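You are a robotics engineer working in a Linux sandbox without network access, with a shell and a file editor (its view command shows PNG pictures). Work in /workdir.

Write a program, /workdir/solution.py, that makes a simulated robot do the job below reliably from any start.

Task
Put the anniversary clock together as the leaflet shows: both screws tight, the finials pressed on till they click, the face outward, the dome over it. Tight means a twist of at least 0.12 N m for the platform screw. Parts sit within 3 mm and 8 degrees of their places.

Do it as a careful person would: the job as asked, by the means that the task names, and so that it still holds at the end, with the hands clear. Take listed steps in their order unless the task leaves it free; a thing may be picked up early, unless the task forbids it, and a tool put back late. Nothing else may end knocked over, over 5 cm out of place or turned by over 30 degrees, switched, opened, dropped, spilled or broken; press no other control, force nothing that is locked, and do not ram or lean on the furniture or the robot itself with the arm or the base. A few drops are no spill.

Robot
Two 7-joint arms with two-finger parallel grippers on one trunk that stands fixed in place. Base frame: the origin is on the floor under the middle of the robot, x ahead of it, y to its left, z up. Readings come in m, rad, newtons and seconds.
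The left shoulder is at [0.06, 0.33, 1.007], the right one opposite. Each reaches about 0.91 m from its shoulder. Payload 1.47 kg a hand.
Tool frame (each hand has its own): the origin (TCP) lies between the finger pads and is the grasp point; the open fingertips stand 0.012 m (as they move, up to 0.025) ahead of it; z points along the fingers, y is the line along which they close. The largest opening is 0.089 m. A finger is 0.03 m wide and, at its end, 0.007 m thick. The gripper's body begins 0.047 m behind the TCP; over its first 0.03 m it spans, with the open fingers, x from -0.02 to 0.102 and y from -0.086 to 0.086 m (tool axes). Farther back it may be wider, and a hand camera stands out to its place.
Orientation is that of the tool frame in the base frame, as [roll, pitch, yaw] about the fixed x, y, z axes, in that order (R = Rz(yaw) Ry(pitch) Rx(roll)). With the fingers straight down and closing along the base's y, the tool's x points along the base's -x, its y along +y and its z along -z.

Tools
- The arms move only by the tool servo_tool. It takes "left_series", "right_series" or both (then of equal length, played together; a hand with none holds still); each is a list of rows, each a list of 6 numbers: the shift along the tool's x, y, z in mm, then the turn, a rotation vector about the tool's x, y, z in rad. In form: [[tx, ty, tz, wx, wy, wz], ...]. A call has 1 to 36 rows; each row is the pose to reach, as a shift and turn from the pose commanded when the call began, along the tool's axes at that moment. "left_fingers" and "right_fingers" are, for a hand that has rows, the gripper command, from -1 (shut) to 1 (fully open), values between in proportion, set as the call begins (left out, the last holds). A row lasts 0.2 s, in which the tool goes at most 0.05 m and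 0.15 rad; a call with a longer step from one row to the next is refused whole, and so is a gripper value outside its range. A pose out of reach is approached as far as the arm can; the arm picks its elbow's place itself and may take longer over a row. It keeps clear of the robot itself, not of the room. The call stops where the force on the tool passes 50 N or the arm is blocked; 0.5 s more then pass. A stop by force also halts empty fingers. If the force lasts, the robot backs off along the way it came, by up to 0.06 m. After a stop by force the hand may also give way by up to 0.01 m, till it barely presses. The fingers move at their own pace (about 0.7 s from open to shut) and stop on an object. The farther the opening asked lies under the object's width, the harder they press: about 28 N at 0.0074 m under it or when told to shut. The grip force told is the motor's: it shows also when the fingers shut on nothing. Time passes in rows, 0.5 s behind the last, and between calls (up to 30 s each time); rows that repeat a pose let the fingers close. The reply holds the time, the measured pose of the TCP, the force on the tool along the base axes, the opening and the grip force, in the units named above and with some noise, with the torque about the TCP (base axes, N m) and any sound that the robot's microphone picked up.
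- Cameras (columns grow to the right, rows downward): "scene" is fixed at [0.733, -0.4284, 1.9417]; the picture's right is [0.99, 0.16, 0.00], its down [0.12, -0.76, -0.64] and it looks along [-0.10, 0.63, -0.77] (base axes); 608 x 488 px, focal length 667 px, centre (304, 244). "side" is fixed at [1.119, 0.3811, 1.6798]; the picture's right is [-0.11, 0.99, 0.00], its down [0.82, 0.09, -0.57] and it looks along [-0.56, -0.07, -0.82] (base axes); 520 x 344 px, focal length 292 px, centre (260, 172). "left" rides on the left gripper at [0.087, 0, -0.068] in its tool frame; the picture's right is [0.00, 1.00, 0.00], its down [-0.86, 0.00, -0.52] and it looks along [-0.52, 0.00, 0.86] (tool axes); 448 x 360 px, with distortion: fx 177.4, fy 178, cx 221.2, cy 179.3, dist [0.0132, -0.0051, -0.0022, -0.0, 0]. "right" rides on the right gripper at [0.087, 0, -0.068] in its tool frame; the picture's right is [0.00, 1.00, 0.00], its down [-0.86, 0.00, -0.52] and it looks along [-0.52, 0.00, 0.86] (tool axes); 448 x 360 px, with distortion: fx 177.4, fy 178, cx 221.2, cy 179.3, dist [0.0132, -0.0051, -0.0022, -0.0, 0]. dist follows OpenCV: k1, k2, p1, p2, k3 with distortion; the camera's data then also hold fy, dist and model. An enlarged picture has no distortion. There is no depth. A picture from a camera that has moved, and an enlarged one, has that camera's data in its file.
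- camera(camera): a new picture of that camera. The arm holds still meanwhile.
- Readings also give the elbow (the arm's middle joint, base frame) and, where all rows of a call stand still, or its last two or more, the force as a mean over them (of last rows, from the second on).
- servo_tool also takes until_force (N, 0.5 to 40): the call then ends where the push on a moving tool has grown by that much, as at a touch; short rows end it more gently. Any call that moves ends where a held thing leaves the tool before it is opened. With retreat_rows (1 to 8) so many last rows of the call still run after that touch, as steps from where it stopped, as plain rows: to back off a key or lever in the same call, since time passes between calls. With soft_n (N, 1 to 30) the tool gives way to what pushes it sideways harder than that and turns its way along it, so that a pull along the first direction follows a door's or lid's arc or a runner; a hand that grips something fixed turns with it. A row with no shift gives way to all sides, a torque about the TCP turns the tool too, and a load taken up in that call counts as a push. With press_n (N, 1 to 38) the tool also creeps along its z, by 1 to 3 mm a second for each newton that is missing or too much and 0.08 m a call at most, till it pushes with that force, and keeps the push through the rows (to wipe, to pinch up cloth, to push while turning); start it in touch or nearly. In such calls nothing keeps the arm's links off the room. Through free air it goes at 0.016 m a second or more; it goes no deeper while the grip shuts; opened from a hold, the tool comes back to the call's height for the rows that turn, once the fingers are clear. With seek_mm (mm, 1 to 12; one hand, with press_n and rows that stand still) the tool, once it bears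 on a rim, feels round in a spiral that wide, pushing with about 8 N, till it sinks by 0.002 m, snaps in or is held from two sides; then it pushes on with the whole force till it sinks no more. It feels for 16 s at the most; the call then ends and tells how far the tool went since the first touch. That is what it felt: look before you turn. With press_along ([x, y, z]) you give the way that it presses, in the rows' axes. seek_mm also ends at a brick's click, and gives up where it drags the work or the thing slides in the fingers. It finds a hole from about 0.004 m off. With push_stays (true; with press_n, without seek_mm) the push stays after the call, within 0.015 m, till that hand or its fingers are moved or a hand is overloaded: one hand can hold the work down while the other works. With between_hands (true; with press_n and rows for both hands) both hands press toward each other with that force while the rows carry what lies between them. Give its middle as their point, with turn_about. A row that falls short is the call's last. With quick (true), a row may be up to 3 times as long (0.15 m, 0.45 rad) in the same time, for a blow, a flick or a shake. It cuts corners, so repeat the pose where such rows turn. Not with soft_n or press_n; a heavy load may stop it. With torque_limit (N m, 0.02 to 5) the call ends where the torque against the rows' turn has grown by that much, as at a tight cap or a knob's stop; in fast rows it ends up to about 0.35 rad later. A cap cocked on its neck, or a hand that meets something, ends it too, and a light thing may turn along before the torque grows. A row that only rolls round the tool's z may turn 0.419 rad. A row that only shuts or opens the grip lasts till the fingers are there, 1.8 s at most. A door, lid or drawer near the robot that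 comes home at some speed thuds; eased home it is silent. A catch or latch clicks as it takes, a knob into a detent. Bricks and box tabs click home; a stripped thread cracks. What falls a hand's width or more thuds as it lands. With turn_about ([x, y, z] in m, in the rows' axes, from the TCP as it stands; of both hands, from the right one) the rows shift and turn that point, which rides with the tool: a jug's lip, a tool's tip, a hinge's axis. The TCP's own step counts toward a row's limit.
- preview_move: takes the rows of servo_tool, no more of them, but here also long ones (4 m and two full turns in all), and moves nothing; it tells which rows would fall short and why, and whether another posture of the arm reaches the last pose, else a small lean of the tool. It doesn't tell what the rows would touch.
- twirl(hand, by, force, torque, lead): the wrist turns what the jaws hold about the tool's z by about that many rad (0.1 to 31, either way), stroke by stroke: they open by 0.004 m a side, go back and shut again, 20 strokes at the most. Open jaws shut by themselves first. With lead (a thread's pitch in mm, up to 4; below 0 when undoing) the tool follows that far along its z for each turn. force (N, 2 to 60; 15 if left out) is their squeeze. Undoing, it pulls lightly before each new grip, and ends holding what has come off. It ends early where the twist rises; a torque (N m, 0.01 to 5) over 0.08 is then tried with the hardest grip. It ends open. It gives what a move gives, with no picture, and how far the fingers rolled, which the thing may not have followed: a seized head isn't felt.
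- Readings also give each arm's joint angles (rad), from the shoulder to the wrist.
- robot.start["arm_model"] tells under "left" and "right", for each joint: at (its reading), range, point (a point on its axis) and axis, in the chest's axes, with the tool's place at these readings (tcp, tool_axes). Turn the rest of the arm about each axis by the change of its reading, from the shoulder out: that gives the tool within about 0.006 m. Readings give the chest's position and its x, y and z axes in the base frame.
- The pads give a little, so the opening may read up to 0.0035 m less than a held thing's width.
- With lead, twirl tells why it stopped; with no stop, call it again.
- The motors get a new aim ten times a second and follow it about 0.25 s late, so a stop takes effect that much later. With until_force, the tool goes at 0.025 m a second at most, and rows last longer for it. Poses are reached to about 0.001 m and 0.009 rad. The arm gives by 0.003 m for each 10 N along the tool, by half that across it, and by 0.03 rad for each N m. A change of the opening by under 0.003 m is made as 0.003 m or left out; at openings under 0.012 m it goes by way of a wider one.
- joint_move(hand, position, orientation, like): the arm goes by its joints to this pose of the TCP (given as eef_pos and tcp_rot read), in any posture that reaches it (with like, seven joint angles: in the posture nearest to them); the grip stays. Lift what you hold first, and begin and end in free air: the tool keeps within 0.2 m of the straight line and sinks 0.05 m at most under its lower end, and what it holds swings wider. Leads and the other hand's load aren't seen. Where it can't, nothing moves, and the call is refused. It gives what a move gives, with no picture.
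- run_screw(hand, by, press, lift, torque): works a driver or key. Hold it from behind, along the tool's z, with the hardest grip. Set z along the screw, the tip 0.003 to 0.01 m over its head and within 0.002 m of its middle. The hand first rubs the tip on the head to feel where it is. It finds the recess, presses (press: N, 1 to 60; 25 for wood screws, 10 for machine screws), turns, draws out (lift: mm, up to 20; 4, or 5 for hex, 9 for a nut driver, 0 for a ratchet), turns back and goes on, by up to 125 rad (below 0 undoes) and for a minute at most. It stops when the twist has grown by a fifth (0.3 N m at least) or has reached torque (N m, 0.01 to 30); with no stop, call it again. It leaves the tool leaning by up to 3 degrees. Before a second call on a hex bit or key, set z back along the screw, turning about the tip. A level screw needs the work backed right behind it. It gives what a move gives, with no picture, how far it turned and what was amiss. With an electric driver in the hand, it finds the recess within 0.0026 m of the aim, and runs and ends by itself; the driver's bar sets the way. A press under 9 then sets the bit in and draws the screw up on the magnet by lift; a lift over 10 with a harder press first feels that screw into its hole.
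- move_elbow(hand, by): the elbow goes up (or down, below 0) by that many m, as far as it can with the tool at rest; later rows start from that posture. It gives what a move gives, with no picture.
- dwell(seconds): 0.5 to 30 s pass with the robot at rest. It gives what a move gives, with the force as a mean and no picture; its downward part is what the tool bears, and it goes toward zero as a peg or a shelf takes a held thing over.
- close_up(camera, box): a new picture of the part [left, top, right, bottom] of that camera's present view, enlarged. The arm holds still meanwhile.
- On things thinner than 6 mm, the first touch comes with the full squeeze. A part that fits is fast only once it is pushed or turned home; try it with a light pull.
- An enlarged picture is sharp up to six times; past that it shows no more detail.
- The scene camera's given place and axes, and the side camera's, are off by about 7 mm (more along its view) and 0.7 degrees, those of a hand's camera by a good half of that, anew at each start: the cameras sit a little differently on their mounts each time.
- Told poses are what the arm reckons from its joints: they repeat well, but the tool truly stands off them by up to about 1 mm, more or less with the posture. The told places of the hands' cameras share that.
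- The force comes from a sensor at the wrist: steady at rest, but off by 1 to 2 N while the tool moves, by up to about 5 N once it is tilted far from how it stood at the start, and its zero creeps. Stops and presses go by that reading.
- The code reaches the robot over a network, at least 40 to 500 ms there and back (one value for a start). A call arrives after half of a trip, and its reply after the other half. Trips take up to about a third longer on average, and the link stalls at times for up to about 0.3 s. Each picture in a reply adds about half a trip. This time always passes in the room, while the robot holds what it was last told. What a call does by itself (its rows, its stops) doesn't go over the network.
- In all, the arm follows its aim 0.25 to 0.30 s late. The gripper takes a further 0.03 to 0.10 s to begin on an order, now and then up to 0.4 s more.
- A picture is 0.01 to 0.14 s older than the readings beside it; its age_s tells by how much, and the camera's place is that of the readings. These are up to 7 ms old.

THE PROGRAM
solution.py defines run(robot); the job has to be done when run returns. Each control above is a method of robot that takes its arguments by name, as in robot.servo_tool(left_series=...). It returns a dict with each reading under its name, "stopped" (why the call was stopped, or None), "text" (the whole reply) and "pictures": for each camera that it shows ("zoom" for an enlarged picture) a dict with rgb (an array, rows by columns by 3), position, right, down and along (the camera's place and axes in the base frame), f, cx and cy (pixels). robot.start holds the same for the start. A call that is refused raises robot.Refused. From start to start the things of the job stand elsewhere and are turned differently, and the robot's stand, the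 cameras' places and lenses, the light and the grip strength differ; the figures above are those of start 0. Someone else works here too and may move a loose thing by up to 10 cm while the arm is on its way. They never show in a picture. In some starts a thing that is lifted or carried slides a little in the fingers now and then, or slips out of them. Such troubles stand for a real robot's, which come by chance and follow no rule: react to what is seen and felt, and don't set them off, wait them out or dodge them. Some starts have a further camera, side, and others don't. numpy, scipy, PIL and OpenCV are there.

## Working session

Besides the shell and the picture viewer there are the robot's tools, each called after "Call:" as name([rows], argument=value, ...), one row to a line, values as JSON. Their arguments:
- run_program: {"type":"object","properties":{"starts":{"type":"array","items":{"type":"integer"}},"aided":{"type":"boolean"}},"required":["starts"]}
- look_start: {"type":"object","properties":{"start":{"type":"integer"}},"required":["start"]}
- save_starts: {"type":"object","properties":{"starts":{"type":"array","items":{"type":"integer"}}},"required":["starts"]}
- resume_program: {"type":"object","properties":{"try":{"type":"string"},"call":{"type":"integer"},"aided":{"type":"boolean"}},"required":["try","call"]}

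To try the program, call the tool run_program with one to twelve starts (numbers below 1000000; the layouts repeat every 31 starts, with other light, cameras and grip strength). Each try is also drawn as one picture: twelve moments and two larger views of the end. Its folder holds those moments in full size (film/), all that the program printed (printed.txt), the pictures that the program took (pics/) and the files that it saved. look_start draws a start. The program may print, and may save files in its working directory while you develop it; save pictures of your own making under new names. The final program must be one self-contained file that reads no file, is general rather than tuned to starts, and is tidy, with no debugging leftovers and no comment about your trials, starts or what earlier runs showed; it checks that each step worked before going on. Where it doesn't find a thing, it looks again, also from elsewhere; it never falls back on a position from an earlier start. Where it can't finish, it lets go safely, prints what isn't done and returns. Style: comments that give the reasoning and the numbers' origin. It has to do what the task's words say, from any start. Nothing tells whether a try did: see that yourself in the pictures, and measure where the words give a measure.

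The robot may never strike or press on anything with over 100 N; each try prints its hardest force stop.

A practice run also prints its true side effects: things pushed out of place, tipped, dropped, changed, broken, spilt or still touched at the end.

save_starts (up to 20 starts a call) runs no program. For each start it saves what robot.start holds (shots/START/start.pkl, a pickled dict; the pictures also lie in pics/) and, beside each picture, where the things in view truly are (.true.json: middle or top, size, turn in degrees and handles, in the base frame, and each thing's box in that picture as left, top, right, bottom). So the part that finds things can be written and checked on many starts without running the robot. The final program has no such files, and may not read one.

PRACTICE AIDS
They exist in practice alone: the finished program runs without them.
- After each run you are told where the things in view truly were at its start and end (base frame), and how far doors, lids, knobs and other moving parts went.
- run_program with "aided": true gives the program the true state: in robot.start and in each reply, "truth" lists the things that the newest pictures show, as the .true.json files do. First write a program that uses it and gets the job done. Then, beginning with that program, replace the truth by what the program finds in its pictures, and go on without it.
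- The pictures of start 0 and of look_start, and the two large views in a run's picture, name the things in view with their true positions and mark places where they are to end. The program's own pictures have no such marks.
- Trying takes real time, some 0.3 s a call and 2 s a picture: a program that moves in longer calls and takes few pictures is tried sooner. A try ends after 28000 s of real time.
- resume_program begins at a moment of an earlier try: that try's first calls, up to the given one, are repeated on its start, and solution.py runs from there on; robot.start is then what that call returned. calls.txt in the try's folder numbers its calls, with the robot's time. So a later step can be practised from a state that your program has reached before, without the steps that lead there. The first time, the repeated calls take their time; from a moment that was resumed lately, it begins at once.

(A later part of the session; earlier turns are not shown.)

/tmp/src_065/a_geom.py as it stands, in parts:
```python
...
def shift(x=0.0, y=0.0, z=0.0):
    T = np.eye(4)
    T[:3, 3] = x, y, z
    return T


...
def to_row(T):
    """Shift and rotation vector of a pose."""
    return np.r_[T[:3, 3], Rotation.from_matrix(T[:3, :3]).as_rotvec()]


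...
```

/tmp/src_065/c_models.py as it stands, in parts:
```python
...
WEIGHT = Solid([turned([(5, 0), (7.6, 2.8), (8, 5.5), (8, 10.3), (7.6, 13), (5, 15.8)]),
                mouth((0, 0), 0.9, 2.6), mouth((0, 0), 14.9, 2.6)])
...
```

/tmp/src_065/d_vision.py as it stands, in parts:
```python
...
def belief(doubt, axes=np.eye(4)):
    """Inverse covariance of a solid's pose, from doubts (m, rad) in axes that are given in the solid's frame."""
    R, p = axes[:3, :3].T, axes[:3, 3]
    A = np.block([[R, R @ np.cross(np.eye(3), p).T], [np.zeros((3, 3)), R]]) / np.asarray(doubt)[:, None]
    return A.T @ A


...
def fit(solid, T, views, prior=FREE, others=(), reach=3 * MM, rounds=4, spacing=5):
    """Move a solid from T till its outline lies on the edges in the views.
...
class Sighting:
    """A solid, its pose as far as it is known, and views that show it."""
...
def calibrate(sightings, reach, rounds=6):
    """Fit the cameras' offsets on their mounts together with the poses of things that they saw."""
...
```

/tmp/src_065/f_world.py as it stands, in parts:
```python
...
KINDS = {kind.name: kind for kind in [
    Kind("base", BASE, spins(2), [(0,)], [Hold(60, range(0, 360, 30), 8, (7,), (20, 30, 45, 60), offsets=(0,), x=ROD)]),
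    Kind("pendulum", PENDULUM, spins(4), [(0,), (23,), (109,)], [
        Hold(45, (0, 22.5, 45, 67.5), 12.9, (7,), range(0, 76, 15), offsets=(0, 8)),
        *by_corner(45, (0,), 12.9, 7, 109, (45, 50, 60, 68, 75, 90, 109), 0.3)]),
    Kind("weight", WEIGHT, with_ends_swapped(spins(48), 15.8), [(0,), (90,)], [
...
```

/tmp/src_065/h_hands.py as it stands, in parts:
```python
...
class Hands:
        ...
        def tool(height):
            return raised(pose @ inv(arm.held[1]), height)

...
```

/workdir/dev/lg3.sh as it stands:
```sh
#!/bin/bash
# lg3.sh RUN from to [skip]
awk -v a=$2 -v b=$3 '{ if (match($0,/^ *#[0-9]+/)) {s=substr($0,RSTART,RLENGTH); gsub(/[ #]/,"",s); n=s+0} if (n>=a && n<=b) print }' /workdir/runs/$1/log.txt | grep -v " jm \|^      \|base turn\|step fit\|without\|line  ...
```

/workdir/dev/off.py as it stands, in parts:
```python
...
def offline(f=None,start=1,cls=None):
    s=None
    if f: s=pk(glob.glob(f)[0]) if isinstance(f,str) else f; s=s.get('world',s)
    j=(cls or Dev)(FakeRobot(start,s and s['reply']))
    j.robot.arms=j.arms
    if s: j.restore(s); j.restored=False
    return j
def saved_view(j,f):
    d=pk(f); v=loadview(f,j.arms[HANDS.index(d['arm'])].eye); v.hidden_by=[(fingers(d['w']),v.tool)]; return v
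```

```bash
cd /workdir; W=150 dev/lg3.sh 065_start29 0 800 | head -80
```

```text
#92 survey table 0.7399 
#122 bases [-0.14 0.6 -0.25] 3 [array([-1.62, 1.41, 15.56, -0.64, -4.05, 7.35]), array([-2.72, 0.62, 3.32, -4.27, -1.69, -6.36])]
#128 host base [685. 101.6 787.7] tilt 0.0 0.8544 [ 0.3 0.29 0.07 0.14 0.07 -12.46]
#131 drawn 0.4679 None [-29.98 13.53 0.43] [ 4.2 -0.2 0.8]
#202 survey table 0.7399 
#220 plan pendulum left 0.0063 left 0.2535 direct [ 0. -0. 62.94 -2221.44 -2221.44 0. ]
#230 examine pendulum [685.8 335.2 778.6] tilt 23.5 0.8404
#230 plan pendulum left 0.0063 left 0.2556 direct [ 0. -0. 62.94 -2221.44 -2221.44 0. ]
#235 last look pendulum [685.8 335.3 778.6] tilt 23.4 0.7531 0.8327
#238 grip pendulum 0.0129 0.0127 [-0.24 -0.37 -0.44 2.67 0.82 -2.78]
#244 in hand pendulum [656.5 111.6 816. ] tilt 0.4 0.7278 [ 0.08 -0.04 -0.33 0.78 6.59 -0.29]
#246 host base [655.8 110.7 787.7] tilt 0.0 0.9071 [ 0.13 -0. 0.07 0.48 -0. -3.24]
#252 lowered True [ 0.61 -0.1 0.82] [ 0. -0.2 0.1]
#256 confirm pendulum [655.9 110.9 797.2] tilt 0.2 0.6919 [-0.13 -0.01 0.37 -3.17 -3.7 -0.73]
#256 plan weight left 0.6935 left 5.7457 staged [ -16.9 0. 19.49 0. 1570.8 0. ]
#266 examine weight [634.7 534.8 748.1] tilt 90.1 0.8227
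#266 plan weight left 0.6935 left 5.7425 staged [ -16.9 0. 19.49 0. 1570.8 0. ]
#270 last look weight [634.9 534.7 747.9] tilt 89.7 0.768 0.8632
#273 grip weight 0.016 0.0164 [ 0.37 -0.21 -0.57 -3.58 0.35 0.16]
#280 in hand weight [613.6 290.9 770.2] tilt 90.3 0.7721 [ 0.05 0.04 -0.23 0. -0.14 -0.11]
#282 set down True [ 0.58 -0.28 0.08]
#284 plan weight left 0.6935 right 2.2703 direct [ -5.05 0. 27.83 -0. -2617.99 -0. ]
#294 examine weight [613.8 290.8 756.6] tilt 84.1 0.9116
#294 plan weight left 0.6935 right 2.2726 direct [ -5.05 0. 27.83 -0. -2617.99 -0. ]
#298 last look weight [613.8 290.8 756.6] tilt 84.5 0.8172 0.8966
#301 grip weight 0.016 0.0164 [ 0.2 -0.09 0.14 1.64 1.55 -1.51]
#307 in hand weight [641.6 94. 808.1] tilt 0.1 0.8415 [ 0.05 0.02 -0.03 -0.07 -0.33 0.04]
#309 host base [656.1 109.7 787.7] tilt 0.0 0.8428 [ 0.24 -0.99 -0.02 -0.1 -0.01 1.82]
#311 host pendulum [656.5 110.5 797. ] tilt 0.0 0.5781 [-0.78 0.4 0.25 -0.27 -0.43 2.78]
#316 lowered True [ 0.6 0.41 14.19] [-0.3 -0.4 0.2]
#317 lowered True [ 0. -1.09 11.59] [-0.3 -0.1 -1.1]
#318 sought None [-5.6 -3.79 -0.81] [6.8 4.9 4.1]
#321 in hand weight [631.7 86.9 802.6] tilt 0.3 0.8395 [-0.32 0.04 -1.2 0.15 0.61 -0.08]
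#323 host base [655.2 109.2 787.7] tilt 0.0 0.2374 [-1.02 -0.43 -0.04 -0.08 -0.15 9.33]
TROUBLE the base is not where it was 'bring', 'insert', 'measure_host', 'follow']
#329 set down True [ 0.29 -0.13 1. ]
#411 survey table 0.7399 
#427 plan weight left 0.6933 left 4.0952 direct [ -7.63 0. 23.04 0. 1832.6 0. ]
#435 examine weight [563.3 498.7 756.1] tilt 1.4 0.7902
#435 plan weight left 0.6933 left 0.9152 direct [ 11.5 0. 27.39 -0. -3141.59 -0. ]
#439 last look weight [563.4 498.7 756.2] tilt 1.0 0.726 0.9225
#442 grip weight 0.016 0.0164 [-0.14 0.1 0.33 -0.55 -0.71 7.29]
#447 in hand weight [631.4 121. 808.9] tilt 0.4 0.8129 [-0.11 0.01 -0.73 0.05 0.11 -0. ]
#448 host base [648.9 105.7 787.8] tilt 0.0 0.8957 [ 0.06 -0.22 0.04 0.13 -0.04 2.09]
#449 host pendulum [649. 106.1 797.1] tilt 0.0 0.7126 [ 0.36 -0.35 0.04 0.06 -0.25 -59.54]
#452 lowered True [ 0.37 -0.08 1.34] [ 0.4 -0.5 0.3]
#455 confirm weight [632.7 121.9 784.1] tilt 0.4 0.7714 [ 0.34 -0.19 0.72 -0.68 7.47 -0. ]
#455 plan weight left 0.8176 right 2.3124 direct [ -5.05 0. 27.83 -0. -2617.99 -0. ]
#465 examine weight [613.3 291.9 756.6] tilt 83.4 0.8901
#465 plan weight left 0.8176 right 2.1922 direct [ -5.05 0. 27.83 -0. -2617.99 -0. ]
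#469 last look weight [613.2 292. 756.7] tilt 83.6 0.7993 0.8736
#472 grip weight 0.016 0.0164 [-0.32 -0.2 -0.21 -2.26 0.34 0.29]
 #475 REFUSED joint_move it found no way there; nothing moved [0.35 0.64 0.21 1.44 0.42 0.8 1.92] from [0.908, 0.942, -0.059, 1.436, 0.11, -0.394, -0.
#479 in hand weight [632.9 89.4 809.5] tilt 0.1 0.878 [-0.05 0.01 -0.3 0.03 -0.48 -0.02]
#481 host base [649.5 105.4 787.8] tilt 0.0 0.8451 [ 0.53 -0.35 0.04 -0.08 -0.05 1.63]
#483 host pendulum [649.5 106.1 797.3] tilt 0.0 0.6429 [ -0.29 0.03 0.17 0.14 -0.38 -19.22]
#486 lowered True [ 0.47 0.09 13.99] [-0.4 -0.2 0.2]
#487 lowered True [-0.63 0.99 13.79] [-0.1 0.1 -0.1]
 #488 servo_tool heard None stopped stopped in row 2 (right hand): it sank and bears again, or is held from two sides; the commanded pose is now the m
#488 sought stopped in row 2 (right hand): it sank and bears again, or is held from two sides; the commanded pose is now the measured one [-0.53 0.49 
#491 confirm weight [634.4 89.5 783.1] tilt 0.1 0.3043 [-0.37 -0.54 -0.57 2.63 0.56 0. ]
#497 confirm weight [634.7 90.3 784.1] tilt 10.4 0.288 [ 1.84 -0.8 0.62 0.39 -182.06 0.03]
#504 confirm weight [635. 90.7 783.6] tilt 8.5 0.2246 [ 1.99 -0.8 0.05 37.26 -144.12 0.1 ]
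#504 over seat weight [634.6 89.2 782.7] tilt 20.6 0.2395 [ 0.58 -3.58 -0.47]
TROUBLE the weight has not stayed in its place 'bring', 'insert', 'confirm']
#582 survey table 0.7399 
#600 plan weight left 0.7693 left 1.9314 direct [ -9. 0. 27.39 -0. -3141.59 -0. ]
#610 examine weight [638.6 448.9 763.9] tilt 18.1 0.0678
#615 examine weight [638.2 449.1 763.8] tilt 17.0 0.0525
TROUBLE the weight is not where it was 'bring', 'take', 'examine']
#692 survey table 0.7399 
#760 survey table 0.7399 
#784 on seat weight [662.2 90.5 797.3] tilt 21.0 0.2396 [ -0.36 -0.1 14.14 340.75 133.46 16.71]
#791 on seat weight [634. 90.1 795.1] tilt 24.3 0.3925 [ 3.93 1.09 12.17 30.55 -421.5 -1.14]
```

```bash
cd /workdir; cat dev/mont.py; cd runs/065_start51; python ../../dev/mont.py /tmp/m.png n0390_examine_weight*.jpg n0394_examine_weight2.jpg n0397_last*.jpg n0407_inhand*.jpg n0411_host*.jpg n0420_inhand*.jpg n0585_last*.jpg n0581_ex*.jpg n0698_ex*.jpg 2>&1 | tail -3
```

```text
import sys,cv2,numpy as np,glob
# usage: mont.py ncol scale files...
n=int(sys.argv[1]); sc=float(sys.argv[2]); fs=sys.argv[3:]
ims=[cv2.imread(f) for f in fs]; h,w=ims[0].shape[:2]; h=int(h*sc); w=int(w*sc)
out=[]
for f,i in zip(fs,ims):
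    s=min(w/i.shape[1],h/i.shape[0]); j=cv2.resize(i,None,fx=s,fy=s,interpolation=cv2.INTER_AREA if s<1 else cv2.INTER_CUBIC)[:h,:w]
    c=np.zeros((h,w,3),np.uint8); c[:j.shape[0],:j.shape[1]]=j
    cv2.putText(c,f.split('/')[-1][:-4],(3,12),0,0.42,(255,0,255),1); out.append(c)
while len(out)%n: out.append(np.zeros((h,w,3),np.uint8))
cv2.imwrite('/tmp/a.png',np.vstack([np.hstack(out[i:i+n]) for i in range(0,len(out),n)]))
  File "/workdir/runs/065_start51/../../dev/mont.py", line 3, in <module>
    n=int(sys.argv[1]); sc=float(sys.argv[2]); fs=sys.argv[3:]
ValueError: invalid literal for int() with base 10: '/tmp/m.png'
```

```bash
cd /workdir/runs/065_start51; python ../../dev/mont.py 4 0.8 n0390_examine_weight*.jpg n0394_examine_weight2.jpg n0397_last*.jpg n0407_inhand*.jpg n0411_host*.jpg n0420_inhand*.jpg n0585_last*.jpg n0581_ex*.jpg n0698_examine_weight[12].jpg
```

```text
(no output)
```

View /tmp/a.png

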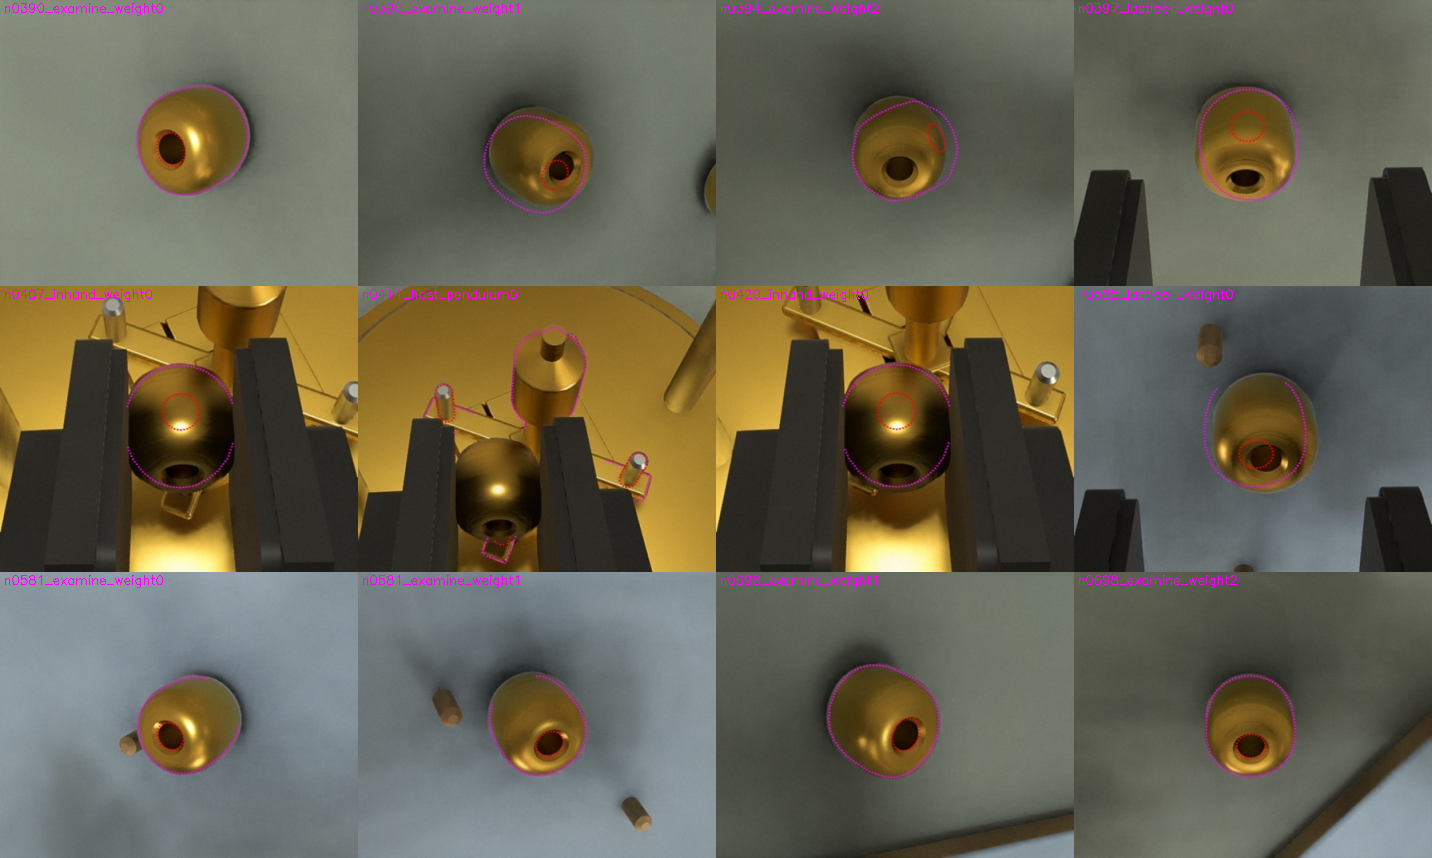

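```bash
cd /workdir; sed -n 352,430p src/h_hands.py; grep -n "def calibrate" -B32 -A42 src/d_vision.py
```

```text
class Scout(Hands):
    def __init__(self, robot):
        super().__init__(robot)
        self.base, self.vantages, self.sightings = None, {}, []
        self.blanks = []    # places where a close look did not bear out a find

    def glance(self):
        """Find the boards roughly, with all cameras as they stand."""
        pictures = self.robot.start["pictures"]
        for _ in range(3):
            poses = find_boards([View(picture, Eye()) for picture in pictures.values()], DESK + BOARD_THICK)
            if poses:
                self.world = World(DESK)
                self.world.boards = [Thing(solid, T) for solid, T in zip((LEFT_BOARD, RIGHT_BOARD), poses)]
                self.settle_in()
                return
            pictures = {name: self.robot.camera(camera=name)["pictures"][name] for name in pictures}
        raise Trouble("the two boards are nowhere to be seen")

    def settle_in(self):
        """Each hand rests above everything, and as far to its own side as the walls allow.

        Where the robot stands askew to the table, the nearer arm has room behind it, back to the other shoulder.
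        """
        ahead = [apply(inv(self.world.centre), arm.shoulder)[1] for arm in self.arms]
        for arm, own in zip(self.arms, ahead):
            arm.rear += max(own - min(ahead) - 0.1, 0)
            rests = [arm.posed(arm.shoulder + 0.4 * level(np.sign(arm.shoulder[1]) * bearing) + 0.2 * UP, -UP, 0)
                     for bearing in np.arange(0.3, -0.45, -0.1)]
            arm.rest = max(rests, key=lambda T: min(self.room(arm, extra=()).free(arm, T, FULL_OPENING), 0.015))

    def nearer_arm(self, point):
        return min(self.arms, key=lambda arm: norm(arm.shoulder - point))

    def sight_fingers(self, arm, opening):
        """The fingers are the camera's best yardstick: they stand at a known place, right where the work is."""
        arm.grip(opening)
        view = self.snap(arm, apply(arm.pose, [0, 0, 0.008]), opening / 2 + 0.022)
        (solid, pose), view.hidden_by = view.hidden_by[0], []
        self.sightings.append(Sighting(solid, pose, belief([1e-5] * 6), [view]))

    def overview(self, afresh):
        """Two panoramas of each third of the table, the outer ones by their own hands; afresh, from other sides than before."""
        views, thirds = [], [apply(self.world.centre, [along, 0.02, 0]) for along in (-0.28, 0, 0.28)]
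        for k in sorted(range(3), key=lambda k: min(norm(thirds[k] - arm.pose[:3, 3]) for arm in self.arms)):
            arm = [self.arms[0], self.nearer_arm(thirds[1]), self.arms[1]][k]
            earlier = self.vantages.get(k, [])[-2:] if afresh else []
            for opening in (0.05, 0.02):
                self.take_post(arm, thirds[k], 0.02, earlier, distance=0.42, slant=0.4, bearings=(-0.25,))
                views.append(self.panorama(arm))
                earlier.append(views[-1].pose)
                if k not in self.vantages:
                    self.sight_fingers(arm, opening)
            self.vantages[k] = earlier
        return views

    def measure_boards(self, views):
        world = self.world
        poses = find_boards(views, world.table + BOARD_THICK) or [board.pose for board in world.boards]
        prior = belief([0.02, 0.02, 1e-4 if self.base else 0.02, 1e-3, 1e-3, 0.1])
        if self.base:
            for board, pose in zip(world.boards, poses):
                board.pose = fit(board.solid, pose, views, prior, reach=0.012, rounds=6)[0]
            return
        boards = [Sighting(board.solid, pose, prior, views) for board, pose in zip(world.boards, poses)]
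        calibrate(boards, 0.014)
        self.sightings += boards
        calibrate(self.sightings, 0.006)
        # A board's dark side blends with its edge, which makes it seem a millimetre lower than it is.
        self.set_table(np.mean([board.pose[2, 3] for board in boards]) + MM - BOARD_THICK, boards)
        around = np.vstack([apply(board.pose, 1.15 * board.solid.cloud) for board in boards])
        for eye in {view.eye for view in views}:
            samples = [view.tones[..., 2][tuple(pixels[view.inside(pixels)].astype(int).T[::-1])]
                       for view in views if view.eye is eye for pixels in [view.project(around)]]
            eye.table_red = np.percentile(np.concatenate(samples), 40)

    def set_table(self, height, boards):
        self.world.table = height
        for board, seen in zip(self.world.boards, boards):
185-            return T, 0.0
186-        for _ in range(3):
187-            H, g, hits = prior.copy(), -prior @ to_row(inv(guess) @ T), []
188-            for view, border in borders:
189-                offset, weight, J, _, found = weighed_edges(view, T, solid, border, reach, k / max(rounds - 1, 1))
190-                H += J.T @ (J * weight[:, None])
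191-                g += J.T @ (weight * offset)
192-                hits.append(found)
193-            T = T @ from_row(np.linalg.solve(H, g))
194-            share = float(np.concatenate(hits).mean())
195-    return T, share
196-
197-
198-def dial_shows(view, T, others):
199-    """From 1 if the side of the face in view has the colour that it should have at this pose, to -1 if it has the other's."""
200-    facing = unit(view.pose[:3, 3] - apply(T, FACE.middle)) @ -T[:3, 1]
201-    disc = [(x, -1.5 * np.sign(facing), 27 + z) for x in range(-14, 15, 2) for z in range(-14, 15, 2)]
202-    pixels = view.project(apply(T, np.array(disc) * MM))
203-    piece = first_hits(view, pixels, [(FACE, T), *others, *view.hidden_by])[0]
204-    pixels = pixels[view.inside(pixels) & (piece >= 0) & (piece < len(FACE.pieces))].astype(int)
205-    # Yellowness is about 0 on the white dial and 0.4 on brass.
206-    whiteness = np.clip((0.2 - view.tones[pixels[:, 1], pixels[:, 0], 0]) / 0.12, -1, 1)
207-    return facing * whiteness.sum() / len(disc)
208-
209-
210-class Sighting:
211-    """A solid, its pose as far as it is known, and views that show it."""
212-
213-    def __init__(self, solid, pose, prior, views):
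214-        self.solid, self.pose, self.guess, self.prior, self.views = solid, pose, pose, prior, views
215-
216-
217:def calibrate(sightings, reach, rounds=6):
218-    """Fit the cameras' offsets on their mounts together with the poses of things that they saw."""
219-    eyes = list({view.eye: None for sighting in sightings for view in sighting.views})
220-    slot = {unknown: np.arange(6 * k, 6 * k + 6) for k, unknown in enumerate(eyes + sightings)}
221-    mount = belief([0.004, 0.004, 0.006, 0.007, 0.007, 0.007])
222-    for k in range(rounds):
223-        H, g = np.zeros((6 * len(slot),) * 2), np.zeros(6 * len(slot))
224-        for unknown, prior, error in ([(eye, mount, eye.offset) for eye in eyes]
225-                                      + [(s, s.prior, inv(s.guess) @ s.pose) for s in sightings]):
226-            H[np.ix_(slot[unknown], slot[unknown])], g[slot[unknown]] = prior, -prior @ to_row(error)
227-        for s in sightings:
228-            for view in s.views:
229-                border = outline(view, s.solid, s.pose, (), 6)
230-                if len(border[0]) > 3:
231-                    offset, weight, by_pose, by_eye, _ = weighed_edges(view, s.pose, s.solid, border, reach,
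232-                                                                       k / (rounds - 1))
233-                    J, both = np.c_[by_pose, by_eye], np.r_[slot[s], slot[view.eye]]
234-                    H[np.ix_(both, both)] += J.T @ (J * weight[:, None])
235-                    g[both] += J.T @ (weight * offset)
236-        step = np.linalg.solve(H, g)
237-        for s in sightings:
238-            s.pose = s.pose @ from_row(step[slot[s]])
239-        for eye in eyes:
240-            eye.offset = eye.offset @ from_row(step[slot[eye]])
241-
242-
```

```bash
cd /workdir; for r in runs/06[0-5]_start*; do grep -m1 " bases " $r/log.txt | sed "s|^|$(basename $r) |; s/array//g; s/  */ /g" | cut -c1-150; done
```

```text
060_start11 #133 t=129 bases [-0.33 0.28 -0.39] 3 [([-1.36, -2.35, -3.02, 2.41, -6.57, 5.97]), ([ 0.34, 0.24, 1.2 , -2.05, -1.78, 6.03])]
060_start13 #128 t=94 bases [-0.9 0.59 -0.17] 3 [([ 1.27, 1.84, -5.73, 5.76, -3.89, 5.35]), ([ 0.36, 5.15, -5.62, -10. , 8.19, -3.77])]
060_start14 #137 t=92 bases [-0.31 1.38 0.29] 3 [([-1.24, -0.04, -3.04, -2.22, 4.85, -0.41]), ([ 1.32, 2.51, 0.19, -4.02, 3.54, -4.65])]
060_start15 #119 t=116 bases [ 0.62 -1.02 -1.81] 3 [([ 3.86, -0.36, 1.54, 6.5 , -4.01, -2.61]), ([-3.23, -0.7 , 2.08, 4.85, -1.57, -1.8 ])]
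060_start16 #137 t=95 bases [ 0.01 0.52 -0.2 ] 3 [([-0.25, 4.48, 9.27, -0.81, 8.71, -3.73]), ([-2.27, 2.11, 0.4 , 0.89, 0.48, 3.03])]
060_start18 #129 t=125 bases [ 0.34 0.45 -0.48] 3 [([-1.44, -2.04, 0.33, -1.52, 16.99, -1.13]), ([ 1.29, 0.48, -1.69, 1.41, 6.43, -1.54])]
060_start19 #122 t=148 bases [0.76 0.64 0.13] 3 [([-1.35, 1.5 , -2.4 , -7.25, -2.11, -4.07]), ([ 1.6 , 1.88, 0.09, -7.47, 0.02, -2.13])]
060_start36 #127 t=96 bases [ 1.03 -0.6 0.42] 3 [([-0.76, 3.12, 3.85, -4.22, -3.85, -3.9 ]), ([-0.76, -1.13, -9.03, -3.62, -3. , 5.47])]
061_start13 #129 t=93 bases [-1.04 0.53 -0.63] 3 [([ 1.21, 1.86, -5.6 , 5.55, -4.46, 2.93]), ([ 0.42, 5.25, -5.67, -8.79, 7.17, -5.26])]
061_start31 #131 t=119 bases [ 0.71 0.06 -0.44] 3 [([-1.97, -3.38, 1.51, 1.75, -0.57, 0.44]), ([ 0.99, 0.89, -3.05, 2.76, -3.31, 4.97])]
061_start32 #129 t=138 bases [ 0.42 0.09 -0.27] 3 [([-0.3 , 2.43, 1.45, -3.66, 0.19, 1.53]), ([-1.35, 2.52, -4.09, 3.89, -4.61, -3.18])]
061_start33 #216 t=154 bases [ 0.64 0.01 -0.09] 3 [([ 0.3 , -0.53, 2.64, -3.23, 6.34, -0.43]), ([-0.79, -0.31, -5.58, -0.89, 3.36, 3.34])]
061_start37 #122 t=100 bases [-0.29 -0.93 -2.45] 3 [([-0.41, 1.22, 6.61, -2.06, 4.2 , -1.93]), ([-0.81, 1.03, 0.73, 3.57, 9.38, 0.26])]
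061_start41 #132 t=105 bases [-0.28 -0.08 -0.27] 3 [([ 1.19, 1.15, -1.79, -8.3 , 1.66, 3.43]), ([-2.15, 2.73, -0.56, -0.08, 0.95, -2.39])]
061_start49 #128 t=94 bases [ 0.44 -0.02 -0.6 ] 3 [([-2.06, -0.51, -2.79, -3.25, 0.39, -1.97]), ([-1.46, 0.66, -2.43, -2.28, -0.26, -3.1 ])]
061_start50 #130 t=107 bases [-0.2 0.34 -0.25] 3 [([ 2.45, 1.62, 6.71, -1.79, 9.2 , -3.03]), ([-1.46, -0.18, -4.71, -0.23, 4.35, -0.92])]
062_start32 #128 t=139 bases [0.32 0.17 0.05] 3 [([-0.32, 2.44, 1.52, -3.55, 0.41, 1.46]), ([-1.38, 2.5 , -3.95, 4.38, -4.35, -3.29])]
062_start39 #126 t=122 bases [ 0.25 0.61 -0.29] 3 [([-1.98, 2.77, 1.52, -8.3 , -0.83, -0.91]), ([ 0.16, 1.21, 2. , -0.32, -3.1 , 0.77])]
062_start40 #133 t=123 bases [-0.02 0.4 -0.51] 3 [([-1.86, 0.58, 5.65, -1.15, 7.4 , 1.9 ]), ([-0.16, -4.12, -3.94, -2.93, 1.92, -5.19])]
062_start47 #129 t=111 bases [-0.21 0.22 -0.35] 3 [([-0.04, 2.24, 2.8 , -1.92, 6.13, 3.58]), ([ 0.7 , 0.48, 1.62, 3.1 , 2.44, -1.65])]
062_start48 #123 t=99 bases [-0.44 -0.41 -0.68] 3 [([ 3.24, 0.24, 8.47, 0.57, -4.01, -0.32]), ([ 0.2 , 0.93, 2.39, -4.11, 14.32, 5.84])]
062_start50 #131 t=111 bases [ 0.01 0.43 -0.52] 3 [([ 2.45, 1.57, 6.68, -1.81, 9.2 , -2.79]), ([-1.47, -0.16, -4.73, -0.33, 4.75, 0.02])]
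062_start68 #126 t=104 bases [ 0.41 -0.14 -0.44] 3 [([ 0.85, 0.87, 7.92, 0.28, -12.15, -4.06]), ([-0.51, 1.01, -9.8 , 2.61, 2.04, 4.42])]
062_start72 #137 t=95 bases [-0.77 1.16 -0.68] 3 [([ 0.74, -0.17, 4.46, 9.76, 0.82, -1.93]), ([ -0.15, -3.95, -11.27, -1.19, 6.33, -7.35])]
063_start20 #128 t=110 bases [-1.09 -0.06 -1.77] 3 [([-3.81, 1.54, 13.27, -5.08, 2.89, 3.94]), ([ 0.1 , -0.33, -3.7 , 6.11, -2.91, 4.7 ])]
063_start21 #139 t=113 bases [ 0.53 -0.16 -0.16] 3 [([ 5.81, 3.5 , 4.71, -6.12, 6.26, 3.87]), ([-2.9 , -3.88, 1.57, 0.59, -1.95, -0.31])]
063_start22 #130 t=164 bases [ 0.52 -0.76 -1.24] 3 [([ 1.69, -0.26, 4.21, 2.89, 0.13, 5.45]), ([ 2.41, -1.06, 5.7 , 3.36, 2.36, -7.15])]
063_start23 #115 t=138 bases [-0.63 0.3 -0.68] 3 [([-1.74, 2.04, -3.44, 3.78, 5.5 , 0.45]), ([-0.93, 0.82, 1.06, -5.74, -0.79, 3.47])]
063_start24 #124 t=124 bases [-0.15 0.26 -0.24] 3 [([ -1.7 , -2.3 , -11.18, 3.07, -1.52, 11.04]), ([ 1.62, -2.31, -0.3 , -5.05, -1.54, 4.72])]
063_start25 #137 t=163 bases [-0.33 0.56 -0.26] 3 [([ 4.03, -0.79, -0.9 , 14.92, 2.69, -0.08]), ([-3.22, 4.49, -0.63, -3.74, 15.24, 4.55])]
063_start26 #128 t=108 bases [ 0.14 -0.54 -0.49] 3 [([-1.42, -0.78, -5.95, -0.2 , -5.47, -2.28]), ([-3.49, -4.72, -0.84, 5.97, 6.15, 5.66])]
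063_start27 #118 t=126 bases [ 0.59 2.01 -0.12] 3 [([-0.07, 0.77, 7.35, -3.82, -3.42, 4. ]), ([ 0.72, 3.97, 0.34, -7.41, 3.56, -12.58])]
065_start28 #130 t=130 bases [0.24 0.57 1. ] 3 [([-0.69, 0.41, -2.41, 1.07, 1.74, -1.36]), ([-1.27, 1.96, -1.96, 1.52, -3.65, 0.65])]
065_start29 #122 t=114 bases [-0.14 0.6 -0.25] 3 [([-1.62, 1.41, 15.56, -0.64, -4.05, 7.35]), ([-2.72, 0.62, 3.32, -4.27, -1.69, -6.36])]
065_start30 #109 t=105 bases [ 0.22 0.06 -0.99] 3 [([ 2.74, -2.3 , -0.33, 6.94, -6.3 , 4.09]), ([-0.44, -0.84, 3.82, -8.37, 5.32, 1.14])]
065_start51 #123 t=100 bases [ 0.13 -1.17 0.16] 3 [([-2.45, 2.29, -2.33, -7.68, 5.1 , 9.14]), ([ 0.44, -1.22, 3.49, -0.05, 5.09, 0.96])]
065_start56 #135 t=96 bases [-0.2 0.04 -0.44] 3 [([-2.82, 0.81, -7.96, 6.36, 1.21, -1.46]), ([-0.85, -2.36, -3.92, -2.45, 4.56, 0.59])]
065_start57 #122 t=116 bases [-1.01 0.55 -1.7 ] 3 [([-1.95, -1.12, -3.13, 4.82, 3.09, -1.41]), ([ -0.6 , -1.91, -0.34, -5.28, 0.04, -11.09])]
065_start66 #135 t=117 bases [ 0.42 -0.77 0.5 ] 3 [([-2.95, 0.47, 2.97, -0.68, -0.45, 6.41]), ([-3.24, -2.31, 8.72, -1.5 , 0.63, 3.3 ])]
065_start69 #117 t=120 bases [ 0.01 -0.77 -0.67] 3 [([ 3.15, -0.5 , 5.36, 1.97, 5.57, 3.64]), ([-0.41, 0.79, 4.28, 0.95, 0.37, -5.87])]
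```

```bash
cd /workdir; export OMP_NUM_THREADS=1 OPENBLAS_NUM_THREADS=1; cat > /tmp/b1.py <<'E'
__name__='x'; exec(open('/workdir/dev/off.py').read()); VERBOSE=0
r='/workdir/runs/065_start51/'
j=offline(r+'n0390_examine_weight0.pkl',1)
def V(*pats): return [saved_view(j,f) for p in pats for f in sorted(glob.glob(r+p+'.pkl'))]
W=KINDS['weight'].rests[0]
groups=[((.607,.52,.74),V('n0394_examine_weight*','n0397_last*')),((.582,.413,.748),V('n0581_ex*','n0585_last*','n0815_ex*','n0819_last*')),((.656,.499,.74),V('n0698_ex*','n0702_last*'))]
print(to_row(j.arms[0].eye.offset)*1000)
for p,vs in groups:
    T=shift(*p)@W
    for v in vs:
        X,s=fit(WEIGHT,T,[v],belief([.003,.003,1e-5,1e-4,1e-4,1e-4]),reach=.004); print(((X-T)[:3,3]*1000).round(2),round(s,2),'cam',((v.pose-T)[:3,3]*1000).round(),v.tool[:3,0].round(2),v.tool[:3,2].round(2))
    print()
S=[Sighting(WEIGHT,shift(*p)@W,belief([.003,.003,.002,1e-4,1e-4,1e-4]),vs) for p,vs in groups]
calibrate(S,.004); calibrate(S,.002)
print(to_row(j.arms[0].eye.offset)*1000)
for s in S:
    T=s.pose; print(T[:3,3]*1000)
    for v in s.views:
        X,q=fit(WEIGHT,T,[v],belief([.003,.003,1e-5,1e-4,1e-4,1e-4]),reach=.004); print(((X-T)[:3,3]*1000).round(2),round(q,2))
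E
python /tmp/b1.py; sed -n 55,82p src/h_hands.py
```

```text
[-2.45  2.29 -2.33 -7.68  5.1   9.14]
[-0.32 -1.91  0.  ] 0.89 cam [ 10. -81. 136.] [ 0.96 -0.26 -0.02] [ 0.12  0.51 -0.85]
[ 1.68 -1.65  0.  ] 0.95 cam [-67.  53. 133.] [-0.02  0.98  0.19] [ 0.49  0.17 -0.85]
[-0.33 -0.13  0.  ] 0.94 cam [ 72.  29. 139.] [0.94 0.33 0.  ] [ 0. -0. -1.]
[-0.31  0.76  0.  ] 0.77 cam [ 87. -59. 101.] [ 0.79 -0.56 -0.23] [-0.19  0.13 -0.97]

[ 0.04 -2.36 -0.  ] 0.88 cam [ 49. -70. 134.] [ 0.98 -0.12  0.17] [ 0.21  0.48 -0.85]
[ 0.06 -0.22  0.  ] 0.92 cam [ 33.  80. 133.] [0.77 0.63 0.01] [ 0.2  -0.22 -0.95]
[ 1.06 -1.27  0.  ] 0.96 cam [  4.  73. 120.] [ 0.12  0.99 -0.  ] [ 0. -0. -1.]
[ 0.05 -2.11 -0.  ] 0.9 cam [ 50. -70. 133.] [ 0.98 -0.12  0.17] [ 0.21  0.48 -0.85]
[-0.05 -0.22  0.  ] 0.94 cam [ 33.  80. 133.] [0.77 0.63 0.02] [ 0.2  -0.22 -0.95]
[-0.07  0.51  0.  ] 0.96 cam [ 75. -56. 120.] [ 0.8  -0.6   0.01] [ 0.   -0.01 -1.  ]

[ 0.47 -1.69  0.  ] 0.86 cam [  8. -81. 138.] [ 0.95 -0.31 -0.01] [ 0.15  0.5  -0.85]
[ 1.81 -0.54  0.  ] 0.66 cam [-75.  46. 132.] [ 0.01  0.99 -0.13] [ 0.51 -0.12 -0.85]
[ 0.64 -0.55  0.  ] 0.92 cam [ 62.  52. 141.] [ 0.78  0.63 -0.  ] [ 0.   -0.01 -1.  ]
[0.29 0.38 0.  ] 0.97 cam [ 70. -26. 122.] [ 0.93 -0.38  0.01] [ 0.   -0.01 -1.  ]

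[-4.1   0.58  0.2  -6.14 15.26 -5.9 ]
[607.74 520.26 738.15]
[ 0.03 -0.04  0.  ] 0.9
[ 1.94 -0.61  0.  ] 0.92
[-0.    0.17 -0.  ] 0.86
[-0.19 -0.02 -0.  ] 0.9
[582.95 412.53 745.22]
[ 0.07 -0.21  0.  ] 0.92
[0.04 0.06 0.  ] 0.94
[-0.03 -0.14  0.  ] 0.97
[0.1  0.05 0.  ] 0.92
[-0.06  0.06  0.  ] 0.93
[-0.6   0.44  0.  ] 0.93
[657.62 499.15 738.35]
[0.04 0.04 0.  ] 0.89
[ 0.06 -0.26  0.  ] 0.86
[-0.08  0.2  -0.  ] 0.87
[-0.01 -0.07 -0.  ] 0.85
    def enlarged(self, arm, centre, half):
        """An undistorted picture of a part of the hand camera's field: its centre and half its height in pixels."""
        size = np.array(self.lens[arm.name]["rgb"].shape[1::-1])
        half = np.clip(half, size[1] / 12, size[1] / 2) * size / size[1]
        centre = np.clip(centre, half, size - half)
        box = [int(round(v)) for v in (*(centre - half), *(centre + half))]
        # A picture is older than the pose told with it, so it only counts if the arm has not moved meanwhile.
        before = (arm.pose @ CAMERA_MOUNT)[:3, 3]
        for _ in range(5):
            picture = self.robot.close_up(camera=arm.name, box=box)["pictures"]["zoom"]
            if norm(picture["position"] - before) < 0.35 * MM:
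                break
            before = np.array(picture["position"])
        return picture

    def view(self, arm, picture):
        view = View(picture, arm.eye)
        view.hidden_by = [(fingers(arm.opening), view.tool)]
        return view

    def snap(self, arm, point, radius):
        lens = self.lens[arm.name]
        x, y, z = apply(inv(arm.pose @ CAMERA_MOUNT @ arm.eye.offset), point)
        scale = lens["f"] / max(z, 0.03)
        centre = np.array([lens["cx"] + x * scale, lens["cy"] + y * scale])
        return self.view(arm, self.enlarged(arm, centre, radius * scale * np.hypot(1, np.hypot(x, y) / z)))

    def panorama(self, arm):
```

```bash
cd /workdir; for s in 56 66 69; do echo == $s; W=135 dev/lg3.sh 065_start$s 0 9000 "host\|mark\|stroke\|twirled\|blade\|survey\|on seat" | awk '/plan screw|TROUBLE.*screw/{p=1} /plan driver/{p=0} p' | head -48; done
```

```text
== 56
#480 plan screw left 1.2858 left 8.1234 staged [ -11.5 0. 26.53 -0. -3141.59 -0. ]
#489 examine screw [624.2 -98.2 752.5] tilt 0.0 0.8119
#489 plan screw left 1.2858 left 3.028 direct [ -6. 0. 26.53 -0. -3141.59 -0. ]
#493 last look screw [624.2 -98.2 752.5] tilt 0.0 0.6865 0.74
#496 grip screw 0.0123 0.0124 [-0.32 -0.29 -0.51 1.56 -2.01 1.79]
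#502 in hand screw [672.8 99.9 852.6] tilt 0.1 0.9314 [-0.15 0.04 -0.34 -0.02 0.79 0. ]
#509 stood True [0.46 0.54 4.01] [-0.1 1.4 0.9]
#511 step run down screw 2
#515 platform at True 0.1955 0.0163 [0. 0.6 1. ]
#517 head 0.0088 [0.14 0.5 4.29] [-1.3 1.7 2.6]
#531 plan screw left 1.2869 right 6.2748 staged [ -13.11 0. 25.84 0. 2792.53 0. ]
#542 examine screw [ 798.9 -372.9 744.8] tilt 180.0 0.5494
#545 examine screw [ 798.9 -373.1 744.8] tilt 180.0 0.556
#545 plan screw left 1.2869 right 5.4504 staged [ -12.14 0. 21.01 0. -610.87 0. ]
#549 last look screw [ 798.8 -373.1 744.8] tilt 180.0 0.7534 0.973
#552 grip screw 0.0047 0.0041 [ 0.23 0.38 0.19 -3.44 -3.82 -3.14]
#553 meeting [680. 200. 939.75] [-0.41 0.9 0.17] 0.8977
#565 offer screw [677.7 204.2 939.1] tilt 80.6 0.7969 [ 0.96 0.06 0.69 5.92 -2.44 0. ]
#568 grip screw 0.0123 0.0124 [ 0.15 -0.1 0.23 -1.48 1. 1.25]
#576 in hand screw [644.8 364.5 765.5] tilt 0.2 0.9811 [ 0.05 0.07 0.12 0.06 -0.29 0. ]
#578 set down True [-0.21 0.01 0.12]
#580 plan screw left 1.2869 left 1.3343 direct [ 0. 0. 26.53 -0. -3141.59 -0. ]
#587 examine screw [645.1 364.5 751.9] tilt 0.0 0.8981
#587 plan screw left 1.2869 left 1.344 direct [ 0. 0. 26.53 -0. -3141.59 -0. ]
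#591 last look screw [645.1 364.6 751.8] tilt 0.0 0.8462 0.9065
#594 grip screw 0.0123 0.0124 [ 0.57 0.22 -0.06 0.59 0.03 4. ]
#600 in hand screw [620.3 32. 851.5] tilt 0.1 0.9906 [-0.02 0.06 -0.18 0.1 -0.6 0. ]
#610 stood True [-0.42 -0.1 3.26] [ 0.1 -0.3 -2.7]
 #611 servo_tool heard thud stopped None
 #612 servo_tool heard thud stopped None
#612 step run down screw 1
#616 platform at True 0.0698 0.016 [-0.2 0.4 1.1]
#618 head 0.0 [-0.45 -0.08 4.03] [0.2 0.3 0.1]
TROUBLE the screw does not stand in its hole 'run_down']
#792 plan screw left 1.2869 None inf staged None
#799 examine screw [620.4 35.4 830.9] tilt 0.0 0.0
#803 examine screw [620.4 35.1 832.7] tilt 36.2 0.6061
#803 plan screw left 1.2869 None inf staged None
#803 sweep inf
TROUBLE no hand can take the screw as it lay 'bring', 'take']
#906 plan screw left 1.2869 None inf staged None
#915 examine screw [620.4 34. 832.5] tilt 5.9 0.7353
#915 plan screw left 1.2869 None inf staged None
#915 sweep inf
TROUBLE no hand can take the screw as it lay 'bring', 'take']
#1015 plan screw left 1.2869 None inf staged None
#1023 examine screw [621.7 33.8 831.9] tilt 43.0 0.8
#1023 plan screw left 1.2869 None inf staged None
== 66
#582 plan screw left 1.2861 left 12.0212 staged [ 14.97 -0.93 23.93 -2761.43 367.42 1196.62]
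#590 examine screw [591.9 26.6 745. ] tilt 46.5 0.823
#590 plan screw left 1.2861 left 12.3664 staged [ 15.06 0.01 24.64 2565.99 -797.04 -1102.33]
#594 last look screw [591.9 26.6 745. ] tilt 47.3 0.657 0.7711
#597 grip screw 0.012 0.0122 [ 0.74 0.1 -0.24 1.82 4.14 1.04]
#603 set down True [ 0.12 0.02 -1.3 ]
#786 plan screw left 1.2861 right 12.6849 staged [ -15.57 0. 23.78 0. 2094.4 0. ]
#796 examine screw [ 671. -246.8 753.4] tilt 0.0 0.7645
#796 plan screw left 1.2861 right 2.7339 staged [ 0. 0. 26.53 -0. -3141.59 -0. ]
#801 last look screw [ 671.1 -246.9 753.2] tilt 0.0 0.7493 0.7863
#804 grip screw 0.0123 0.0125 [ 0.38 -0. -0.44 1.62 -1.99 0. ]
 #806 servo_tool heard thud stopped stopped in row 4 (right hand): the held thing left the tool; the commanded pose is now the measured
TROUBLE the screw slipped out of the right hand 'bring', 'set_down', 'travel', 'cross_over', 'move', 'go', 'play', 'use']
#897 plan screw left 1.2861 right 6.6196 staged [ -15.57 0. 23.78 0. 2094.4 0. ]
#907 examine screw [ 656.9 -313.1 744.5] tilt 47.8 0.7188
#907 plan screw left 1.2861 right 11.2408 staged [ -11.7 3.04 25.03 983.51 2165.61 -566.05]
#912 last look screw [ 657.1 -313.6 744.1] tilt 46.1 0.627 0.8376
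#915 grip screw 0.01 0.0103 [ 0.4 0.31 0.5 0.9 -1.32 -0.23]
#921 set down False [ 0.45 0.12 -2.29]
#1025 plan screw left 1.2861 left 1.3285 direct [ 0. 0. 26.53 -0. -3141.59 -0. ]
#1033 examine screw [543.9 69.7 744.8] tilt 47.2 0.6471
#1033 plan screw left 1.2861 right 6.5257 staged [ -15.1 0. 24.45 0. 2268.93 0. ]
#1039 last look screw [544.2 70.3 744.3] tilt 47.1 0.6238 0.9008
#1042 grip screw 0.0123 0.0125 [ 0.31 0.42 -0.75 -3.83 1.18 1.32]
#1047 in hand screw [542.1 70.1 759.4] tilt 0.1 0.9726 [-0.03 0.05 -0.26 0.1 0.56 0.12]
#1049 set down True [ 0.09 0.42 -0.96]
#1051 plan screw left 1.2861 left 1.758 direct [ 0. 0. 26.53 -0. -3141.59 -0. ]
#1064 examine screw [543.1 69.1 745. ] tilt 0.0 0.7414
#1064 plan screw left 1.2861 left 1.3878 direct [ 0. 0. 26.53 -0. -3141.59 -0. ]
#1068 last look screw [543.1 69.2 744.9] tilt 0.0 0.6647 0.8421
#1071 grip screw 0.0123 0.0125 [ 0.05 0.02 0.09 -3.6 4.02 -3.88]
#1077 in hand screw [678.5 216.3 854.3] tilt 0.2 0.9746 [-0.17 0.05 -0.78 0.1 0.06 0. ]
#1083 stood True [0.06 0.56 4.06] [1.6 0.6 0.8]
#1085 step run down screw 2
#1089 platform at True 0.5861 0.0125 [1.3 0.7 1.7]
#1091 head 0.0087 [0.58 0.03 4.13] [1.4 0.7 2.4]
#1108 plan screw left 1.2934 None inf staged None
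#1115 examine screw [677.6 216.9 837. ] tilt 0.0 0.686
#1115 plan screw left 1.2934 None inf staged None
#1115 sweep inf
TROUBLE no hand can take the screw as it lay 'bring', 'take']
#1217 plan screw left 1.2915 None inf staged None
#1227 examine screw [677.1 216.5 835.4] tilt 45.8 0.8667
#1227 plan screw left 1.2915 None inf staged None
#1227 sweep inf
TROUBLE no hand can take the screw as it lay 'bring', 'take']
#1325 plan screw left 1.2915 None inf staged None
#1336 examine screw [677.3 218.1 836.6] tilt 40.2 0.9286
== 69
#425 plan screw left 1.2847 right 11.0591 staged [ -10.29 1.74 25.57 605.03 2021.47 -177.22]
#434 examine screw [ 757.2 -148.9 753.5] tilt 0.0 0.8761
#434 plan screw left 1.2847 right 3.57 staged [ 11.5 0. 26.53 -0. -3141.59 -0. ]
#439 last look screw [ 757.2 -149. 753.5] tilt 0.0 0.8726 0.9213
#442 grip screw 0.0123 0.0124 [-0.6 -0.43 -0.05 -1.59 -1.99 -0.2 ]
#446 in hand screw [579.5 -27.5 759.1] tilt 0.2 0.874 [-0.08 0.04 -0.18 0.05 0.36 -0. ]
#448 set down True [0.58 0.13 0.61]
#450 plan screw left 1.2847 right 10.3927 staged [ -15.1 0. 24.45 0. 2268.93 0. ]
#458 examine screw [ 586.4 -105.2 744.9] tilt 45.8 0.8261
#458 plan screw left 1.2847 right 5.8442 staged [ -11.5 0. 26.53 -0. -3141.59 -0. ]
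#463 last look screw [ 586.6 -105.6 744.6] tilt 51.7 0.5273 0.3663
#466 grip screw 0.0123 0.0124 [ 0.14 0. -0.61 -3.64 2.86 1.82]
#471 in hand screw [548.2 -66.6 759.6] tilt 0.3 0.8393 [-0.21 0.1 -1.02 0.04 0.13 0. ]
#473 set down True [0.02 0.5 0.69]
#475 plan screw left 1.2847 left 1.3036 direct [ 0. 0. 26.53 -0. -3141.59 -0. ]
#483 examine screw [547.9 -67. 744.9] tilt 0.0 0.9054
#483 plan screw left 1.2847 left 1.3019 direct [ 0. 0. 26.53 -0. -3141.59 -0. ]
#487 last look screw [547.9 -67. 744.9] tilt 0.0 0.8991 0.8793
#490 grip screw 0.0123 0.0124 [-0.01 0.04 0.14 -0.6 0.03 -1.95]
#496 in hand screw [645.5 155.2 852.9] tilt 0.4 0.9744 [-0.06 0.08 -0.08 0.19 0.02 0. ]
#505 stood True [-0.09 0.39 3.52] [-0.8 0.2 -0.4]
#507 step run down screw 2
#511 platform at True 0.1335 0.016 [-0.4 -0.1 0.6]
#513 head 0.0088 [-0.41 0.03 3.98] [-1.3 -0.1 1.7]
#530 plan screw left 1.2878 left 1.301 direct [ 0. 0. 26.53 -0. -3141.59 -0. ]
#539 examine screw [580. -27.1 745.3] tilt 0.0 0.0
#543 examine screw [580. -27.1 745.3] tilt 0.0 0.0
TROUBLE the screw is not where it was 'bring', 'take', 'examine']
#720 plan screw left 1.2865 None inf staged None
#728 examine screw [660. 73.8 833.5] tilt 3.5 0.7255
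#728 plan screw left 1.2865 None inf staged None
#728 sweep inf
TROUBLE no hand can take the screw as it lay 'bring', 'take']
#812 plan screw left 1.2865 None inf staged None
#823 examine screw [660.3 73.6 833.5] tilt 0.0 0.717
#823 plan screw left 1.2865 None inf staged None
#823 sweep inf
TROUBLE no hand can take the screw as it lay 'bring', 'take']
#917 plan screw left 1.2865 None inf staged None
#926 examine screw [660. 73.6 833.4] tilt 0.0 0.7317
#926 plan screw left 1.2865 None inf staged None
#926 sweep inf
TROUBLE no hand can take the screw as it lay 'bring', 'take']
#1025 plan screw left 1.2865 None inf staged None
#1034 examine screw [660.5 73.1 833.1] tilt 8.4 0.7111
#1034 plan screw left 1.2865 None inf staged None
#1034 sweep inf
TROUBLE no hand can take the screw as it lay 'bring', 'take']
```

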